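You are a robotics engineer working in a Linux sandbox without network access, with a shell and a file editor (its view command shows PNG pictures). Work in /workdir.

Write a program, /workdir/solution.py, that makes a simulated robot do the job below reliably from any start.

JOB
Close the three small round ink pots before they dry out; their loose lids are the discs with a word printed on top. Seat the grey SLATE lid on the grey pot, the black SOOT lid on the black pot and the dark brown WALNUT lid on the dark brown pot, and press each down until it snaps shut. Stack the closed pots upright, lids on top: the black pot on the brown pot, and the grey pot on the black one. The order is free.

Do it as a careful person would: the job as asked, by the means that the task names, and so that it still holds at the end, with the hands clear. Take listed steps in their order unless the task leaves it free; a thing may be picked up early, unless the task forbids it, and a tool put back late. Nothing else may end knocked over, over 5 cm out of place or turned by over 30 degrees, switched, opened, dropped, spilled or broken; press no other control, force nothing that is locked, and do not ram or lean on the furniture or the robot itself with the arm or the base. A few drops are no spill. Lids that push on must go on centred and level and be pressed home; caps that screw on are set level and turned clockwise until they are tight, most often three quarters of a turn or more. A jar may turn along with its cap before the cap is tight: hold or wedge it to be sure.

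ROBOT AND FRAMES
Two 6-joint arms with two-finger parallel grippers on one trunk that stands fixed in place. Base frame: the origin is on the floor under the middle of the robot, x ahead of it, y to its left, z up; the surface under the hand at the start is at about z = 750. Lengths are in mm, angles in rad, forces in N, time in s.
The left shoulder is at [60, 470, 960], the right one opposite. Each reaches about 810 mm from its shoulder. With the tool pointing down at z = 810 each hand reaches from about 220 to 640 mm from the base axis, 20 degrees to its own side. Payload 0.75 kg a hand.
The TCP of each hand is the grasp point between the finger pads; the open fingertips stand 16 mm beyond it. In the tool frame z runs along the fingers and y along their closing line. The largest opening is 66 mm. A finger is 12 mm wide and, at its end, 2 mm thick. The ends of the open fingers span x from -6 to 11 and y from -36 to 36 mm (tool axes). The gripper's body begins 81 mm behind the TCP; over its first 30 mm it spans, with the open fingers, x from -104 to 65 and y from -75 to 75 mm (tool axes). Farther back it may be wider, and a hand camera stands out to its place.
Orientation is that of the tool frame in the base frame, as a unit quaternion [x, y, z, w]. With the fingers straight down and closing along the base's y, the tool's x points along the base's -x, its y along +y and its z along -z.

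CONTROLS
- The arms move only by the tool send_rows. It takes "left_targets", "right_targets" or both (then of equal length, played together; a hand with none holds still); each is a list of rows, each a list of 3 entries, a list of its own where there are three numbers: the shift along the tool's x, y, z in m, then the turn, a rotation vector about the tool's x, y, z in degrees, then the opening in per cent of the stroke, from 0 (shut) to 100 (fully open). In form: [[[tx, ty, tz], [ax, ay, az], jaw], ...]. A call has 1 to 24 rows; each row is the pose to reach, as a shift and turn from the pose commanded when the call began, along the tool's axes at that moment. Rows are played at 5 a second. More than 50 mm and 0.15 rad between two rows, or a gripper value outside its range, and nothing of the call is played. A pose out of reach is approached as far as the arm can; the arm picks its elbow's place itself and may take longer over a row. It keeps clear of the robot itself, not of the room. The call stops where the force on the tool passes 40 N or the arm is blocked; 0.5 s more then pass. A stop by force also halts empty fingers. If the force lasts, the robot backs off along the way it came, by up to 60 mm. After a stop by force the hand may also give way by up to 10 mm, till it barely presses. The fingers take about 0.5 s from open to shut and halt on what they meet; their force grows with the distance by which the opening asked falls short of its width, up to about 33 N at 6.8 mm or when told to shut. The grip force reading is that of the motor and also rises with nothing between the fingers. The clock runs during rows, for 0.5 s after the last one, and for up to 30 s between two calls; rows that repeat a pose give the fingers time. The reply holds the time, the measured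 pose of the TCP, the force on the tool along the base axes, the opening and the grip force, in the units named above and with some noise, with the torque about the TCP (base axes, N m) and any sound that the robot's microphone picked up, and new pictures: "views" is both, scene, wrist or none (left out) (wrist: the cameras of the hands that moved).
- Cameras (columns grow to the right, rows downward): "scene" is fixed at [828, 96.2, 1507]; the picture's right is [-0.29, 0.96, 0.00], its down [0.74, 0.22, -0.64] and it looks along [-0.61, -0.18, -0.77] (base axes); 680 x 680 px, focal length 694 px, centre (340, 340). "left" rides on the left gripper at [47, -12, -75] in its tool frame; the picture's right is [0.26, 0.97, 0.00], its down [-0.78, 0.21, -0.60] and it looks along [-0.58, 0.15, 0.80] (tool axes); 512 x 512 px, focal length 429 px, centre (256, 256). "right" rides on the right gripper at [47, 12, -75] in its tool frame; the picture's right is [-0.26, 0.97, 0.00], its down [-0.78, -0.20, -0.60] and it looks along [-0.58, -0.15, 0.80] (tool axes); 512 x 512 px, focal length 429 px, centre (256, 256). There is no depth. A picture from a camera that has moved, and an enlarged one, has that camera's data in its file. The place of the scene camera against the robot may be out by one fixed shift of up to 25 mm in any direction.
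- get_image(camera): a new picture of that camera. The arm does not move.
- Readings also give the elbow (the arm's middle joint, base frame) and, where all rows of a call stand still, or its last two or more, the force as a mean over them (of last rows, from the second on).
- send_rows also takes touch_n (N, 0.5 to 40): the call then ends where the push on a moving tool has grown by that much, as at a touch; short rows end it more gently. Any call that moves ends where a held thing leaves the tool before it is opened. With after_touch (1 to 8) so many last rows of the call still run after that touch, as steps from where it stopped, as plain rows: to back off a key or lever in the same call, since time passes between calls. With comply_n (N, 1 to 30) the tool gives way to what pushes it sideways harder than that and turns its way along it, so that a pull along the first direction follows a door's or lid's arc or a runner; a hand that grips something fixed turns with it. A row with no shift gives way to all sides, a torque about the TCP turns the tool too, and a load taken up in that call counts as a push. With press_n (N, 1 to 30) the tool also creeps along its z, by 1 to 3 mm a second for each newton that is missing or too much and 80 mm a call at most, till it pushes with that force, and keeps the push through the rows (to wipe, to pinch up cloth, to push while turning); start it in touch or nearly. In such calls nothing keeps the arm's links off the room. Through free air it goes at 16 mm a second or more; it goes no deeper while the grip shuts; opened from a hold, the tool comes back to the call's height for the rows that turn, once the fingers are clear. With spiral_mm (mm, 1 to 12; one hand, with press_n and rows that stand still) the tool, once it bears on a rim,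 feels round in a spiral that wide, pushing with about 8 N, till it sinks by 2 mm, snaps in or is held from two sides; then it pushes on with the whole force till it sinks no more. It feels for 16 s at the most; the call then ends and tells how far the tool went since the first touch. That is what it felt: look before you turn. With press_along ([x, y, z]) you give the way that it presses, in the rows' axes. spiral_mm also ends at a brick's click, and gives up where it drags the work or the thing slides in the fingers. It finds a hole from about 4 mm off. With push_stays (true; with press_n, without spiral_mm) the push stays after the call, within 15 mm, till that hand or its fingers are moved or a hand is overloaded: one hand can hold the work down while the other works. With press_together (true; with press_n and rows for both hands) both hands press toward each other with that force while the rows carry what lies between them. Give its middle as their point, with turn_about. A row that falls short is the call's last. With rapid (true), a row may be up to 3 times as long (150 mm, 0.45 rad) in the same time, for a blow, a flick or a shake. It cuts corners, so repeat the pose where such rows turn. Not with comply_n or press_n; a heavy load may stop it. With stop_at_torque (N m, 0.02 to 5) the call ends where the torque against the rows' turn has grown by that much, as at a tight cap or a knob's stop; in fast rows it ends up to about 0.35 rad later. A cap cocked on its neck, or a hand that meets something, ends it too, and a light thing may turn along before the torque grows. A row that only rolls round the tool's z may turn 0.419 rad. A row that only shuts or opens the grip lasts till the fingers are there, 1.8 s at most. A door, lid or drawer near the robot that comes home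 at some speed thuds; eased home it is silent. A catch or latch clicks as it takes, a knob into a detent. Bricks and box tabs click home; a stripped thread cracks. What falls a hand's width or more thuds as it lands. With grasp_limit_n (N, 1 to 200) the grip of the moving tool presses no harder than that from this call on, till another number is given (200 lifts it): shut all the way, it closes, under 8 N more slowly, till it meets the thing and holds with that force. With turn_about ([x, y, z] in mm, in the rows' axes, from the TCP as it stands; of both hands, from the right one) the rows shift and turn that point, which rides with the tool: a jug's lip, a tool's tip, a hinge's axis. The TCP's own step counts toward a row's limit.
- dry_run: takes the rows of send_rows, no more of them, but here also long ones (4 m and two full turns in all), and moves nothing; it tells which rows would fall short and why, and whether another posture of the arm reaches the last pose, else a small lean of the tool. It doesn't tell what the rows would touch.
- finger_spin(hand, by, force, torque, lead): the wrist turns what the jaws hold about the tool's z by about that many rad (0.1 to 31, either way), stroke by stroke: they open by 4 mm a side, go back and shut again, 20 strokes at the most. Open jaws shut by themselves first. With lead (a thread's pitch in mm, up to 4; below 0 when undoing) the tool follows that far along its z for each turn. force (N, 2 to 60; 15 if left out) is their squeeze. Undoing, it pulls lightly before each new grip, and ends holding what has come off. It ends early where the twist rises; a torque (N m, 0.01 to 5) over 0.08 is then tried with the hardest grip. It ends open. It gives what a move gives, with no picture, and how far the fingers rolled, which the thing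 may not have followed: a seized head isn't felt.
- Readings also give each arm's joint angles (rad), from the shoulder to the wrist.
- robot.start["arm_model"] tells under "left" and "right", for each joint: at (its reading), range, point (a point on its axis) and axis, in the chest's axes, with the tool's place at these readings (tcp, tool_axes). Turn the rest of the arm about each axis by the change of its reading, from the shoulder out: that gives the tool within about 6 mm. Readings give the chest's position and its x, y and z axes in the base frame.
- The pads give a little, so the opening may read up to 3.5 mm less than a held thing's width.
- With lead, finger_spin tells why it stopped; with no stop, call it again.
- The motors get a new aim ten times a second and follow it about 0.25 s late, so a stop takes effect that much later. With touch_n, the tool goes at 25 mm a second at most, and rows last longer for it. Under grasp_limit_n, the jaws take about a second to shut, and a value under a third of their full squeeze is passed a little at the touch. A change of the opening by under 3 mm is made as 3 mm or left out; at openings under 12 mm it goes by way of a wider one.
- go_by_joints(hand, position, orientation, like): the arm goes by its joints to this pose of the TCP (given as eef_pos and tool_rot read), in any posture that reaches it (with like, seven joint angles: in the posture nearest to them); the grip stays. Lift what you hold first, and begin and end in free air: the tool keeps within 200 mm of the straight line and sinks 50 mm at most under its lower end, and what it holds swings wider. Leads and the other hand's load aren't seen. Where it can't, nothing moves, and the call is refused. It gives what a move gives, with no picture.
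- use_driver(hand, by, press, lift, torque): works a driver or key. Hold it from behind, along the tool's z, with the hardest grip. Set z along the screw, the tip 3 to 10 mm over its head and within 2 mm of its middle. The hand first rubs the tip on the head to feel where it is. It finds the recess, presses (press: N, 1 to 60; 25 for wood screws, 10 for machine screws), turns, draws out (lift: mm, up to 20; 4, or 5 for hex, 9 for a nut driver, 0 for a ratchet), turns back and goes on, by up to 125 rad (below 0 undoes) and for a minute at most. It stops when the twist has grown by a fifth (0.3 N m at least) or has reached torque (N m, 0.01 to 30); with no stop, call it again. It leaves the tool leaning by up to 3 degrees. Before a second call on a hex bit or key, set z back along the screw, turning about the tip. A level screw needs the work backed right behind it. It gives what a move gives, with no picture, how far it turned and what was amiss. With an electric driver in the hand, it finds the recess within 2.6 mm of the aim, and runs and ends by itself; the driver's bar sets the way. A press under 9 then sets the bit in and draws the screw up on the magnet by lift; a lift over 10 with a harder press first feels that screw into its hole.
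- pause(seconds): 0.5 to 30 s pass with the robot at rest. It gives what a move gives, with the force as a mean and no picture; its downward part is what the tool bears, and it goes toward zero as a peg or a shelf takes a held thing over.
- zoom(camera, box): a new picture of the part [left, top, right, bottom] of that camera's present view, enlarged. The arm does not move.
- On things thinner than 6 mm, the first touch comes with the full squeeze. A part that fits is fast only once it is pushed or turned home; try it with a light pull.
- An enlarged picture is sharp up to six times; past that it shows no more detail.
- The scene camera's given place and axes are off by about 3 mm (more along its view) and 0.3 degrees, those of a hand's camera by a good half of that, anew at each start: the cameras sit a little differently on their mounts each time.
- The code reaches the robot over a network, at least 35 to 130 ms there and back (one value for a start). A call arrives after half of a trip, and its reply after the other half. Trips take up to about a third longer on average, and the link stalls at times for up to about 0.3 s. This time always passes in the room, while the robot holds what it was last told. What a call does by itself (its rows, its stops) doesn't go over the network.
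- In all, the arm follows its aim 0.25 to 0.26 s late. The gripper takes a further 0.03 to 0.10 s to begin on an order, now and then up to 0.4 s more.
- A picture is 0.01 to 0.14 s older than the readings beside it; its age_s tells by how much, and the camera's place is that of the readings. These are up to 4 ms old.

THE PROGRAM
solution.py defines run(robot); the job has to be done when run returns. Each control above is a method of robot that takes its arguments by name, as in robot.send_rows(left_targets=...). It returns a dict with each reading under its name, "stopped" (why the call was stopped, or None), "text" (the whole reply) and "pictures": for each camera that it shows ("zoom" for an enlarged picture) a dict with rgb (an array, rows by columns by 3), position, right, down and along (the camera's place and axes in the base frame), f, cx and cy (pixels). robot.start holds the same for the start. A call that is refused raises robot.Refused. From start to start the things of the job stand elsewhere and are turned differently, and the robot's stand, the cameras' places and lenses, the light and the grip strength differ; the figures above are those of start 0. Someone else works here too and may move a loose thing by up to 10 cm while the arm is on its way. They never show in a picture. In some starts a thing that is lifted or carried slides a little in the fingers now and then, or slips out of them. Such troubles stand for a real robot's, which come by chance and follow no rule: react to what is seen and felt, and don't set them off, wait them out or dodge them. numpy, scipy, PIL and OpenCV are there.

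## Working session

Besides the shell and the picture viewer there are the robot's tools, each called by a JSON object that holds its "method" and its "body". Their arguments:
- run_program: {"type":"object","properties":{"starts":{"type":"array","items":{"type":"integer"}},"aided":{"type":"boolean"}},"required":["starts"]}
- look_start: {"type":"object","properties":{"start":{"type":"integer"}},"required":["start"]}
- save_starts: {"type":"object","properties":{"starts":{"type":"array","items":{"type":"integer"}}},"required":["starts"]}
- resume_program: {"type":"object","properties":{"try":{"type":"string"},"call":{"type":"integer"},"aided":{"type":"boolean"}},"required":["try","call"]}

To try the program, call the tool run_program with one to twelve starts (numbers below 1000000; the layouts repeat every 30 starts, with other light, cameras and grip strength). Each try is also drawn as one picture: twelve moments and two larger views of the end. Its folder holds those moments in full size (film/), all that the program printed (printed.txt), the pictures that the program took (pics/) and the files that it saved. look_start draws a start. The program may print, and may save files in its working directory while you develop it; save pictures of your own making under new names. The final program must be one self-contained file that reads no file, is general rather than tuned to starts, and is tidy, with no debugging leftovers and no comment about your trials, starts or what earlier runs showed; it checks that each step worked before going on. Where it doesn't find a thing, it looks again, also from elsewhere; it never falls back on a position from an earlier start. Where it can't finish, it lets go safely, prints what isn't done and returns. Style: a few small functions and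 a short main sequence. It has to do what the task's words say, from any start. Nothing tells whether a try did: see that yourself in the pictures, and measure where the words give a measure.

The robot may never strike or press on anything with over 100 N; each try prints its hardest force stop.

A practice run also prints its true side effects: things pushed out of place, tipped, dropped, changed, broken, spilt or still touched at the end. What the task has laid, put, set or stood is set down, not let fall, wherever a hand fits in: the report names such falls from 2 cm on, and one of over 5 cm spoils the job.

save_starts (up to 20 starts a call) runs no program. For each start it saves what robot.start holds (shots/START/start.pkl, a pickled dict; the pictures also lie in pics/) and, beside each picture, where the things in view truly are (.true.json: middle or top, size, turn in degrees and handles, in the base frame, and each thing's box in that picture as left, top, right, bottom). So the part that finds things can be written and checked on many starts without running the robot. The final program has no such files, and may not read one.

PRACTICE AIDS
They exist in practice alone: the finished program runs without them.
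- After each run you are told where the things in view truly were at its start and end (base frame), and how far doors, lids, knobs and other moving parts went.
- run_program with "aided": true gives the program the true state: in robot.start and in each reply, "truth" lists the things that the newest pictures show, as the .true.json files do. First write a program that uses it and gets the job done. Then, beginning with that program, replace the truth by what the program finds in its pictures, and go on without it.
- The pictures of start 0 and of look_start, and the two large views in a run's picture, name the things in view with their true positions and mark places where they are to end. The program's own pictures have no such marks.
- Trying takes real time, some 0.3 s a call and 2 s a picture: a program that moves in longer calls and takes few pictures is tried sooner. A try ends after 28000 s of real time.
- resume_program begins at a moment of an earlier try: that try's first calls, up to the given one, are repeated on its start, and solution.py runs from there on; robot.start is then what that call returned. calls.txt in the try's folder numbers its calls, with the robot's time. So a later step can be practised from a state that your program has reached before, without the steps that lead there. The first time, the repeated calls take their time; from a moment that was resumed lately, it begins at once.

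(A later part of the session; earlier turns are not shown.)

{"method": "run_program", "body": {"starts": [300,301,302,303,304,305,306,307,308,309]}}

```text
start 300: the program ran to its end; ended at 348 s after 287 calls; force stops 0; side effects: none; picture: runs/039_start300/film.png
truly, at the start (base frame, mm): walnut ink pot middle [376.0, 216.0, 758.0], turned 160.0 degrees; soot ink pot middle [478.0, 7.0, 759.0], turned -116.0 degrees; slate ink pot middle [506.0, -257.0, 757.0], turned -66.0 degrees; walnut ink pot lid middle [360.0, 140.0, 753.0], turned -90.0 degrees; soot ink pot lid middle [360.0, 0.0, 753.0], turned -90.0 degrees; slate ink pot lid middle [360.0, -140.0, 753.0], turned -90.0 degrees; washi tape roll middle [410.0, -260.0, 757.0], turned -90.0 degrees; journal card middle [635.0, 79.0, 766.0], turned 114.0 degrees; chipboard card middle [595.0, 295.0, 750.0], turned -87.0 degrees; album tie middle [643.0, 181.0, 752.0]; red album page middle [644.0, 63.0, 766.0], turned to 180.5 degrees (shut 0.0, open 180.0); album cover middle [642.0, 63.0, 756.0], turned to 180.5 degrees (shut 0.0, open 180.0); album tie middle [662.0, 173.0, 752.0]; album tie middle [659.0, -207.0, 753.0]; album tie middle [678.0, -230.0, 753.0]; grid craft mat middle [709.0, -229.0, 751.0], turned -90.0 degrees
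truly, at the end (base frame, mm): walnut ink pot middle [376.0, 216.0, 758.0], turned 161.0 degrees; soot ink pot middle [375.0, 216.0, 777.0], turned -107.0 degrees; slate ink pot middle [375.0, 216.0, 795.0], turned -8.0 degrees; walnut ink pot lid middle [376.0, 216.0, 764.0], turned -81.0 degrees; soot ink pot lid middle [375.0, 216.0, 784.0], turned -72.0 degrees; slate ink pot lid middle [375.0, 216.0, 800.0], turned -63.0 degrees; washi tape roll middle [410.0, -260.0, 757.0], turned -90.0 degrees; rubber stamp middle [575.0, -525.0, 764.0], turned -84.0 degrees; chipboard card middle [595.0, 295.0, 750.0], turned -87.0 degrees; rubber stamp middle [635.0, -522.0, 764.0], turned -95.0 degrees
truly, parts that move: red album page turns from 0 (shut) to 180 (open) degrees: 180.5 at the start, 180.5 to 180.5 on the way, 180.5 at the end; album cover turns from 0 (shut) to 180 (open) degrees: 180.5 at the start, 180.5 to 180.5 on the way, 180.5 at the end; striped album page turns from 0 (shut) to 180 (open) degrees: -0 at the start, -0 to -0 on the way, -0 at the end; olive album page turns from 0 (shut) to 180 (open) degrees: -0 at the start, -0 to -0 on the way, -0 at the end; brown album page turns from 0 (shut) to 180 (open) degrees: -0 at the start, -0 to -0 on the way, -0 at the end
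Trouble: it is not where it was
Trouble: the slate pot is not where it was
The pots are closed and stacked.

start 301: the program ran to its end; ended at 331 s after 278 calls; force stops 0; side effects: none; picture: runs/039_start301/film.png
truly, at the start (base frame, mm): walnut ink pot middle [448.0, 108.0, 758.0], turned -86.0 degrees; soot ink pot middle [383.0, 7.0, 759.0], turned -163.0 degrees; slate ink pot middle [426.0, -182.0, 757.0], turned -55.0 degrees; walnut ink pot lid middle [310.0, 90.0, 753.0], turned -90.0 degrees; soot ink pot lid middle [310.0, -50.0, 753.0], turned -90.0 degrees; slate ink pot lid middle [310.0, -190.0, 753.0], turned -90.0 degrees; washi tape roll middle [360.0, -310.0, 757.0], turned -90.0 degrees; journal card middle [585.0, 29.0, 766.0], turned 114.0 degrees; red album page middle [594.0, 13.0, 766.0], turned to 180.5 degrees (shut 0.0, open 180.0); album cover middle [592.0, 13.0, 756.0], turned to 180.5 degrees (shut 0.0, open 180.0); album tie middle [593.0, 131.0, 752.0]; album tie middle [609.0, -257.0, 753.0]; chipboard card middle [545.0, 245.0, 750.0], turned -87.0 degrees; album tie middle [612.0, 123.0, 752.0]; album tie middle [628.0, -280.0, 753.0]; striped album page middle [660.0, -133.0, 782.0], turned to -0.0 degrees (shut 0.0, open 180.0)
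truly, at the end (base frame, mm): walnut ink pot middle [448.0, 108.0, 758.0], turned -86.0 degrees; soot ink pot middle [449.0, 108.0, 777.0], turned -151.0 degrees; slate ink pot middle [448.0, 108.0, 795.0], turned -12.0 degrees; walnut ink pot lid middle [448.0, 108.0, 764.0], turned -77.0 degrees; soot ink pot lid middle [449.0, 108.0, 784.0], turned -80.0 degrees; washi tape roll middle [360.0, -310.0, 757.0], turned -90.0 degrees; rubber stamp middle [525.0, -575.0, 764.0], turned -84.0 degrees; chipboard card middle [545.0, 245.0, 750.0], turned -87.0 degrees; rubber stamp middle [585.0, -572.0, 764.0], turned -95.0 degrees; slate ink pot lid middle [448.0, 108.0, 800.0], turned -56.0 degrees; album tie middle [609.0, -257.0, 753.0]; chipboard card middle [640.0, 250.0, 750.0], turned -94.0 degrees
truly, parts that move: red album page turns from 0 (shut) to 180 (open) degrees: 180.5 at the start, 180.5 to 180.5 on the way, 180.5 at the end; album cover turns from 0 (shut) to 180 (open) degrees: 180.5 at the start, 180.5 to 180.5 on the way, 180.5 at the end; striped album page turns from 0 (shut) to 180 (open) degrees: -0 at the start, -0 to -0 on the way, -0 at the end; olive album page turns from 0 (shut) to 180 (open) degrees: -0 at the start, -0 to -0 on the way, -0 at the end; brown album page turns from 0 (shut) to 180 (open) degrees: -0 at the start, -0 to -0 on the way, -0 at the end; hole punch lever turns from 0 (shut) to 22 (open) degrees: -0 at the start, -0 to -0 on the way, -0 at the end
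The pots are closed and stacked.

start 302: the program ran to its end; ended at 304 s after 262 calls; force stops 0; side effects: none; picture: runs/039_start302/film.png
truly, at the start (base frame, mm): walnut ink pot middle [489.0, 76.0, 758.0], turned -99.0 degrees; soot ink pot middle [490.0, 4.0, 759.0], turned 150.0 degrees; slate ink pot middle [458.0, -197.0, 757.0], turned 160.0 degrees; walnut ink pot lid middle [360.0, 140.0, 753.0], turned -90.0 degrees; soot ink pot lid middle [360.0, 0.0, 753.0], turned -90.0 degrees; washi tape roll middle [410.0, -260.0, 757.0], turned -90.0 degrees; slate ink pot lid middle [360.0, -140.0, 753.0], turned -90.0 degrees; journal card middle [635.0, 79.0, 766.0], turned 114.0 degrees; red album page middle [644.0, 63.0, 766.0], turned to 180.5 degrees (shut 0.0, open 180.0); album tie middle [643.0, 181.0, 752.0]; album tie middle [659.0, -207.0, 753.0]; chipboard card middle [595.0, 295.0, 750.0], turned -87.0 degrees; album cover middle [642.0, 63.0, 756.0], turned to 180.5 degrees (shut 0.0, open 180.0); album tie middle [678.0, -230.0, 753.0]; album tie middle [662.0, 173.0, 752.0]; grid craft mat middle [709.0, -229.0, 751.0], turned -90.0 degrees
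truly, at the end (base frame, mm): walnut ink pot middle [489.0, 76.0, 758.0], turned -99.0 degrees; soot ink pot middle [490.0, 76.0, 777.0], turned 154.0 degrees; slate ink pot middle [489.0, 76.0, 795.0], turned -160.0 degrees; walnut ink pot lid middle [489.0, 76.0, 764.0], turned -85.0 degrees; soot ink pot lid middle [490.0, 76.0, 784.0], turned -75.0 degrees; washi tape roll middle [410.0, -260.0, 757.0], turned -90.0 degrees; rubber stamp middle [575.0, -525.0, 764.0], turned -84.0 degrees; rubber stamp middle [635.0, -522.0, 764.0], turned -95.0 degrees; slate ink pot lid middle [489.0, 76.0, 800.0], turned -65.0 degrees
truly, parts that move: red album page turns from 0 (shut) to 180 (open) degrees: 180.5 at the start, 180.5 to 180.5 on the way, 180.5 at the end; album cover turns from 0 (shut) to 180 (open) degrees: 180.5 at the start, 180.5 to 180.5 on the way, 180.5 at the end; striped album page turns from 0 (shut) to 180 (open) degrees: -0 at the start, -0 to -0 on the way, -0 at the end; olive album page turns from 0 (shut) to 180 (open) degrees: -0 at the start, -0 to -0 on the way, -0 at the end; brown album page turns from 0 (shut) to 180 (open) degrees: -0 at the start, -0 to -0 on the way, -0 at the end
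The pots are closed and stacked.

start 303: the program ran to its end; ended at 292 s after 244 calls; force stops 0; side effects: none; picture: runs/039_start303/film.png
truly, at the start (base frame, mm): walnut ink pot middle [443.0, -49.0, 758.0], turned 147.0 degrees; soot ink pot middle [337.0, 14.0, 759.0], turned -66.0 degrees; slate ink pot middle [475.0, -289.0, 757.0], turned 122.0 degrees; walnut ink pot lid middle [360.0, 90.0, 753.0], turned -90.0 degrees; soot ink pot lid middle [360.0, -50.0, 753.0], turned -90.0 degrees; slate ink pot lid middle [360.0, -190.0, 753.0], turned -90.0 degrees; washi tape roll middle [410.0, -310.0, 757.0], turned -90.0 degrees; album tie middle [659.0, -257.0, 753.0]; journal card middle [635.0, 30.0, 766.0], turned 114.0 degrees; red album page middle [644.0, 13.0, 766.0], turned to 180.5 degrees (shut 0.0, open 180.0); album cover middle [642.0, 13.0, 756.0], turned to 180.5 degrees (shut 0.0, open 180.0); album tie middle [678.0, -280.0, 753.0]; album tie middle [643.0, 131.0, 752.0]; chipboard card middle [595.0, 245.0, 750.0], turned -87.0 degrees; album tie middle [662.0, 124.0, 752.0]; striped album page middle [710.0, -133.0, 782.0], turned to -0.0 degrees (shut 0.0, open 180.0)
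truly, at the end (base frame, mm): walnut ink pot middle [442.0, -50.0, 758.0], turned 147.0 degrees; soot ink pot middle [442.0, -49.0, 777.0], turned -79.0 degrees; slate ink pot middle [442.0, -48.0, 795.0], turned 146.0 degrees; walnut ink pot lid middle [442.0, -50.0, 764.0], turned -104.0 degrees; soot ink pot lid middle [442.0, -49.0, 784.0], turned -97.0 degrees; washi tape roll middle [410.0, -310.0, 757.0], turned -90.0 degrees; rubber stamp middle [575.0, -575.0, 764.0], turned -84.0 degrees; chipboard card middle [595.0, 245.0, 750.0], turned -87.0 degrees; rubber stamp middle [635.0, -572.0, 764.0], turned -95.0 degrees; slate ink pot lid middle [442.0, -48.0, 800.0], turned -84.0 degrees
truly, parts that move: red album page turns from 0 (shut) to 180 (open) degrees: 180.5 at the start, 180.5 to 180.5 on the way, 180.5 at the end; album cover turns from 0 (shut) to 180 (open) degrees: 180.5 at the start, 180.5 to 180.5 on the way, 180.5 at the end; striped album page turns from 0 (shut) to 180 (open) degrees: -0 at the start, -0 to -0 on the way, -0 at the end; olive album page turns from 0 (shut) to 180 (open) degrees: -0 at the start, -0 to -0 on the way, -0 at the end; brown album page turns from 0 (shut) to 180 (open) degrees: -0 at the start, -0 to -0 on the way, -0 at the end
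The pots are closed and stacked.

start 304: the program ran to its end; ended at 381 s after 298 calls; force stops 0; side effects: none; picture: runs/039_start304/film.png
truly, at the start (base frame, mm): walnut ink pot middle [363.0, 214.0, 758.0], turned 140.0 degrees; soot ink pot middle [373.0, 56.0, 759.0], turned -106.0 degrees; slate ink pot middle [445.0, -110.0, 757.0], turned 172.0 degrees; walnut ink pot lid middle [310.0, 140.0, 753.0], turned -90.0 degrees; soot ink pot lid middle [310.0, 0.0, 753.0], turned -90.0 degrees; chipboard card middle [545.0, 295.0, 750.0], turned -87.0 degrees; slate ink pot lid middle [310.0, -140.0, 753.0], turned -90.0 degrees; chipboard tag middle [535.0, 430.0, 750.0], turned -2.0 degrees; chipboard card middle [640.0, 300.0, 750.0], turned -94.0 degrees; album tie middle [593.0, 181.0, 752.0]; album tie middle [612.0, 173.0, 752.0]; washi tape roll middle [360.0, -260.0, 757.0], turned -90.0 degrees; chipboard tag middle [645.0, 430.0, 750.0], turned 3.0 degrees; journal card middle [585.0, 79.0, 766.0], turned 114.0 degrees; blank photo card middle [735.0, 300.0, 750.0], turned -86.0 degrees; red album page middle [594.0, 63.0, 766.0], turned to 180.5 degrees (shut 0.0, open 180.0)
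truly, at the end (base frame, mm): walnut ink pot middle [362.0, 215.0, 758.0], turned 140.0 degrees; soot ink pot middle [362.0, 215.0, 777.0], turned -93.0 degrees; slate ink pot middle [362.0, 215.0, 795.0], turned -147.0 degrees; walnut ink pot lid middle [362.0, 215.0, 764.0], turned -77.0 degrees; soot ink pot lid middle [362.0, 215.0, 784.0], turned -67.0 degrees; slate ink pot lid middle [362.0, 215.0, 800.0], turned -58.0 degrees; washi tape roll middle [360.0, -260.0, 757.0], turned -90.0 degrees; rubber stamp middle [525.0, -525.0, 764.0], turned -84.0 degrees; chipboard card middle [545.0, 295.0, 750.0], turned -87.0 degrees; rubber stamp middle [585.0, -522.0, 764.0], turned -95.0 degrees; chipboard card middle [640.0, 300.0, 750.0], turned -94.0 degrees; ink pad lid middle [675.0, -525.0, 764.0], turned -90.0 degrees; album tie middle [609.0, -207.0, 753.0]; album tie middle [593.0, 181.0, 752.0]; ink pad middle [675.0, -525.0, 757.0], turned -90.0 degrees
truly, parts that move: red album page turns from 0 (shut) to 180 (open) degrees: 180.5 at the start, 180.5 to 180.5 on the way, 180.5 at the end; album cover turns from 0 (shut) to 180 (open) degrees: 180.5 at the start, 180.5 to 180.5 on the way, 180.5 at the end; striped album page turns from 0 (shut) to 180 (open) degrees: -0 at the start, -0 to -0 on the way, -0 at the end; olive album page turns from 0 (shut) to 180 (open) degrees: -0 at the start, -0 to -0 on the way, -0 at the end; brown album page turns from 0 (shut) to 180 (open) degrees: -0 at the start, -0 to -0 on the way, -0 at the end
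Trouble: it is not where it was
Trouble: the slate pot is not where it was
The pots are closed and stacked.

start 305: the program ran to its end; ended at 317 s after 262 calls; force stops 0; side effects: none; picture: runs/039_start305/film.png
truly, at the start (base frame, mm): walnut ink pot middle [464.0, 140.0, 758.0], turned 167.0 degrees; soot ink pot middle [432.0, -13.0, 759.0], turned 130.0 degrees; slate ink pot middle [492.0, -174.0, 757.0], turned -169.0 degrees; walnut ink pot lid middle [360.0, 90.0, 753.0], turned -90.0 degrees; soot ink pot lid middle [360.0, -50.0, 753.0], turned -90.0 degrees; slate ink pot lid middle [360.0, -190.0, 753.0], turned -90.0 degrees; washi tape roll middle [410.0, -310.0, 757.0], turned -90.0 degrees; chipboard card middle [595.0, 245.0, 750.0], turned -87.0 degrees; album tie middle [643.0, 131.0, 752.0]; journal card middle [635.0, 30.0, 766.0], turned 114.0 degrees; red album page middle [644.0, 13.0, 766.0], turned to 180.5 degrees (shut 0.0, open 180.0); album tie middle [662.0, 124.0, 752.0]; album cover middle [642.0, 13.0, 756.0], turned to 180.5 degrees (shut 0.0, open 180.0); chipboard tag middle [585.0, 380.0, 750.0], turned -2.0 degrees; chipboard card middle [690.0, 250.0, 750.0], turned -94.0 degrees; album tie middle [659.0, -257.0, 753.0]
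truly, at the end (base frame, mm): walnut ink pot middle [464.0, 141.0, 758.0], turned 167.0 degrees; soot ink pot middle [464.0, 142.0, 777.0], turned 144.0 degrees; slate ink pot middle [464.0, 143.0, 795.0], turned -128.0 degrees; walnut ink pot lid middle [464.0, 141.0, 764.0], turned -77.0 degrees; soot ink pot lid middle [464.0, 142.0, 784.0], turned -79.0 degrees; washi tape roll middle [410.0, -310.0, 757.0], turned -90.0 degrees; colored pencil middle [385.0, 634.0, 753.0], turned -117.0 degrees; colored pencil middle [398.0, 701.0, 753.0], turned -103.0 degrees; slate ink pot lid middle [464.0, 143.0, 800.0], turned -58.0 degrees; rubber stamp middle [575.0, -575.0, 764.0], turned -84.0 degrees; chipboard card middle [595.0, 245.0, 750.0], turned -87.0 degrees; rubber stamp middle [635.0, -572.0, 764.0], turned -95.0 degrees
truly, parts that move: red album page turns from 0 (shut) to 180 (open) degrees: 180.5 at the start, 180.5 to 180.5 on the way, 180.5 at the end; album cover turns from 0 (shut) to 180 (open) degrees: 180.5 at the start, 180.5 to 180.5 on the way, 180.5 at the end; striped album page turns from 0 (shut) to 180 (open) degrees: -0 at the start, -0 to -0 on the way, -0 at the end; olive album page turns from 0 (shut) to 180 (open) degrees: -0 at the start, -0 to -0 on the way, -0 at the end; brown album page turns from 0 (shut) to 180 (open) degrees: -0 at the start, -0 to -0 on the way, -0 at the end
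The pots are closed and stacked.

start 306: the program ran to its end; ended at 368 s after 303 calls; force stops 0; side effects: none; picture: runs/039_start306/film.png
truly, at the start (base frame, mm): walnut ink pot middle [437.0, 85.0, 758.0], turned -78.0 degrees; soot ink pot middle [414.0, -20.0, 759.0], turned 10.0 degrees; slate ink pot middle [378.0, -175.0, 757.0], turned 100.0 degrees; walnut ink pot lid middle [310.0, 90.0, 753.0], turned -90.0 degrees; soot ink pot lid middle [310.0, -50.0, 753.0], turned -90.0 degrees; slate ink pot lid middle [310.0, -190.0, 753.0], turned -90.0 degrees; washi tape roll middle [360.0, -310.0, 757.0], turned -90.0 degrees; chipboard card middle [545.0, 245.0, 750.0], turned -87.0 degrees; album tie middle [609.0, -257.0, 753.0]; album tie middle [593.0, 131.0, 752.0]; album tie middle [612.0, 123.0, 752.0]; album tie middle [628.0, -280.0, 753.0]; journal card middle [585.0, 29.0, 766.0], turned 114.0 degrees; striped album page middle [660.0, -133.0, 782.0], turned to -0.0 degrees (shut 0.0, open 180.0); olive album page middle [657.0, -133.0, 773.0], turned to -0.0 degrees (shut 0.0, open 180.0); red album page middle [594.0, 13.0, 766.0], turned to 180.5 degrees (shut 0.0, open 180.0)
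truly, at the end (base frame, mm): walnut ink pot middle [437.0, 86.0, 758.0], turned -78.0 degrees; soot ink pot middle [438.0, 84.0, 777.0], turned 17.0 degrees; slate ink pot middle [439.0, 83.0, 795.0], turned 136.0 degrees; walnut ink pot lid middle [437.0, 86.0, 764.0], turned -79.0 degrees; soot ink pot lid middle [438.0, 84.0, 784.0], turned -89.0 degrees; washi tape roll middle [360.0, -310.0, 757.0], turned -90.0 degrees; rubber stamp middle [525.0, -575.0, 764.0], turned -84.0 degrees; chipboard card middle [545.0, 245.0, 750.0], turned -87.0 degrees; rubber stamp middle [585.0, -572.0, 764.0], turned -95.0 degrees; slate ink pot lid middle [439.0, 83.0, 800.0], turned -59.0 degrees; album tie middle [609.0, -257.0, 753.0]; album tie middle [628.0, -280.0, 753.0]
truly, parts that move: striped album page turns from 0 (shut) to 180 (open) degrees: -0 at the start, -0 to -0 on the way, -0 at the end; olive album page turns from 0 (shut) to 180 (open) degrees: -0 at the start, -0 to -0 on the way, -0 at the end; red album page turns from 0 (shut) to 180 (open) degrees: 180.5 at the start, 180.5 to 180.5 on the way, 180.5 at the end; album cover turns from 0 (shut) to 180 (open) degrees: 180.5 at the start, 180.5 to 180.5 on the way, 180.5 at the end; brown album page turns from 0 (shut) to 180 (open) degrees: -0 at the start, -0 to -0 on the way, -0 at the end
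Trouble: the walnut pot is not where it was
The pots are closed and stacked.

start 307: the program ran to its end; ended at 305 s after 253 calls; force stops 0; side effects: none; picture: runs/039_start307/film.png
truly, at the start (base frame, mm): walnut ink pot middle [558.0, 136.0, 758.0], turned 92.0 degrees; soot ink pot middle [483.0, 27.0, 759.0], turned 15.0 degrees; slate ink pot middle [433.0, -122.0, 757.0], turned -145.0 degrees; walnut ink pot lid middle [410.0, 90.0, 753.0], turned -90.0 degrees; soot ink pot lid middle [410.0, -50.0, 753.0], turned -90.0 degrees; slate ink pot lid middle [410.0, -190.0, 753.0], turned -90.0 degrees; washi tape roll middle [460.0, -310.0, 757.0], turned -90.0 degrees; colored pencil middle [448.0, 701.0, 753.0], turned -103.0 degrees; colored pencil middle [456.0, 744.0, 753.0], turned -97.0 degrees; colored pencil middle [435.0, 634.0, 753.0], turned -117.0 degrees; album tie middle [709.0, -257.0, 753.0]; album tie middle [728.0, -280.0, 753.0]; red album page middle [694.0, 13.0, 766.0], turned to 180.5 degrees (shut 0.0, open 180.0); journal card middle [685.0, 29.0, 766.0], turned 114.0 degrees; striped album page middle [760.0, -133.0, 782.0], turned to -0.0 degrees (shut 0.0, open 180.0); album cover middle [692.0, 13.0, 756.0], turned to 180.5 degrees (shut 0.0, open 180.0)
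truly, at the end (base frame, mm): walnut ink pot middle [558.0, 136.0, 758.0], turned 92.0 degrees; soot ink pot middle [560.0, 134.0, 777.0], turned 27.0 degrees; slate ink pot middle [560.0, 136.0, 795.0], turned -115.0 degrees; walnut ink pot lid middle [558.0, 136.0, 764.0], turned -75.0 degrees; soot ink pot lid middle [560.0, 134.0, 784.0], turned -68.0 degrees; washi tape roll middle [460.0, -310.0, 757.0], turned -90.0 degrees; colored pencil middle [435.0, 634.0, 753.0], turned -117.0 degrees; colored pencil middle [448.0, 701.0, 753.0], turned -103.0 degrees; chipboard tag middle [635.0, 380.0, 750.0], turned -2.0 degrees; torn blotted tag middle [628.0, 515.0, 750.0], turned -76.0 degrees; rubber stamp middle [625.0, -575.0, 764.0], turned -84.0 degrees; colored pencil middle [456.0, 744.0, 753.0], turned -97.0 degrees; slate ink pot lid middle [560.0, 136.0, 800.0], turned -55.0 degrees
truly, parts that move: red album page turns from 0 (shut) to 180 (open) degrees: 180.5 at the start, 180.5 to 180.5 on the way, 180.5 at the end; striped album page turns from 0 (shut) to 180 (open) degrees: -0 at the start, -0 to -0 on the way, -0 at the end; album cover turns from 0 (shut) to 180 (open) degrees: 180.5 at the start, 180.5 to 180.5 on the way, 180.5 at the end; olive album page turns from 0 (shut) to 180 (open) degrees: -0 at the start, -0 to -0 on the way, -0 at the end; brown album page turns from 0 (shut) to 180 (open) degrees: -0 at the start, -0 to -0 on the way, -0 at the end
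The pots are closed and stacked.

start 308: the program ran to its end; ended at 323 s after 266 calls; force stops 0; side effects: none; picture: runs/039_start308/film.png
truly, at the start (base frame, mm): walnut ink pot middle [468.0, 15.0, 758.0], turned -9.0 degrees; soot ink pot middle [465.0, -69.0, 759.0], turned 68.0 degrees; slate ink pot middle [512.0, -254.0, 757.0], turned -68.0 degrees; walnut ink pot lid middle [360.0, 90.0, 753.0], turned -90.0 degrees; soot ink pot lid middle [360.0, -50.0, 753.0], turned -90.0 degrees; slate ink pot lid middle [360.0, -190.0, 753.0], turned -90.0 degrees; washi tape roll middle [410.0, -310.0, 757.0], turned -90.0 degrees; album tie middle [659.0, -257.0, 753.0]; album tie middle [678.0, -280.0, 753.0]; journal card middle [635.0, 30.0, 766.0], turned 114.0 degrees
truly, at the end (base frame, mm): walnut ink pot middle [460.0, 84.0, 758.0], turned -15.0 degrees; soot ink pot middle [458.0, 83.0, 777.0], turned 29.0 degrees; slate ink pot middle [459.0, 82.0, 795.0], turned -23.0 degrees; walnut ink pot lid middle [460.0, 84.0, 764.0], turned -83.0 degrees; soot ink pot lid middle [458.0, 83.0, 784.0], turned -140.0 degrees; washi tape roll middle [410.0, -310.0, 757.0], turned -90.0 degrees; rubber stamp middle [575.0, -575.0, 764.0], turned -84.0 degrees; chipboard card middle [595.0, 245.0, 750.0], turned -87.0 degrees; slate ink pot lid middle [459.0, 82.0, 800.0], turned -61.0 degrees; rubber stamp middle [635.0, -572.0, 764.0], turned -95.0 degrees
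truly, parts that move: red album page turns from 0 (shut) to 180 (open) degrees: 180.5 at the start, 180.5 to 180.5 on the way, 180.5 at the end; album cover turns from 0 (shut) to 180 (open) degrees: 180.5 at the start, 180.5 to 180.5 on the way, 180.5 at the end; striped album page turns from 0 (shut) to 180 (open) degrees: -0 at the start, -0 to -0 on the way, -0 at the end; olive album page turns from 0 (shut) to 180 (open) degrees: -0 at the start, -0 to -0 on the way, -0 at the end; brown album page turns from 0 (shut) to 180 (open) degrees: -0 at the start, -0 to -0 on the way, -0 at the end
Trouble: it is not where it was
The pots are closed and stacked.

start 309: the program ran to its end; ended at 277 s after 230 calls; force stops 0; side effects: none; picture: runs/039_start309/film.png
truly, at the start (base frame, mm): walnut ink pot middle [382.0, 25.0, 758.0], turned 62.0 degrees; soot ink pot middle [456.0, -91.0, 759.0], turned 128.0 degrees; slate ink pot middle [344.0, -284.0, 757.0], turned 49.0 degrees; walnut ink pot lid middle [360.0, 90.0, 753.0], turned -90.0 degrees; soot ink pot lid middle [360.0, -50.0, 753.0], turned -90.0 degrees; slate ink pot lid middle [360.0, -190.0, 753.0], turned -90.0 degrees; washi tape roll middle [410.0, -310.0, 757.0], turned -90.0 degrees; journal card middle [635.0, 29.0, 766.0], turned 114.0 degrees; chipboard card middle [595.0, 245.0, 750.0], turned -87.0 degrees; red album page middle [644.0, 13.0, 766.0], turned to 180.5 degrees (shut 0.0, open 180.0); album tie middle [643.0, 131.0, 752.0]; album cover middle [642.0, 13.0, 756.0], turned to 180.5 degrees (shut 0.0, open 180.0); album tie middle [662.0, 123.0, 752.0]; album tie middle [659.0, -257.0, 753.0]; album tie middle [678.0, -280.0, 753.0]
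truly, at the end (base frame, mm): walnut ink pot middle [382.0, 25.0, 758.0], turned 62.0 degrees; soot ink pot middle [383.0, 24.0, 777.0], turned 142.0 degrees; slate ink pot middle [382.0, 26.0, 795.0], turned 74.0 degrees; walnut ink pot lid middle [382.0, 25.0, 764.0], turned -92.0 degrees; soot ink pot lid middle [383.0, 24.0, 784.0], turned -87.0 degrees; washi tape roll middle [410.0, -310.0, 757.0], turned -90.0 degrees; rubber stamp middle [575.0, -575.0, 764.0], turned -84.0 degrees; rubber stamp middle [635.0, -572.0, 764.0], turned -95.0 degrees; slate ink pot lid middle [382.0, 26.0, 800.0], turned -75.0 degrees
truly, parts that move: red album page turns from 0 (shut) to 180 (open) degrees: 180.5 at the start, 180.5 to 180.5 on the way, 180.5 at the end; album cover turns from 0 (shut) to 180 (open) degrees: 180.5 at the start, 180.5 to 180.5 on the way, 180.5 at the end; striped album page turns from 0 (shut) to 180 (open) degrees: -0 at the start, -0 to -0 on the way, -0 at the end; olive album page turns from 0 (shut) to 180 (open) degrees: -0 at the start, -0 to -0 on the way, -0 at the end; brown album page turns from 0 (shut) to 180 (open) degrees: -0 at the start, -0 to -0 on the way, -0 at the end
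The pots are closed and stacked.
```

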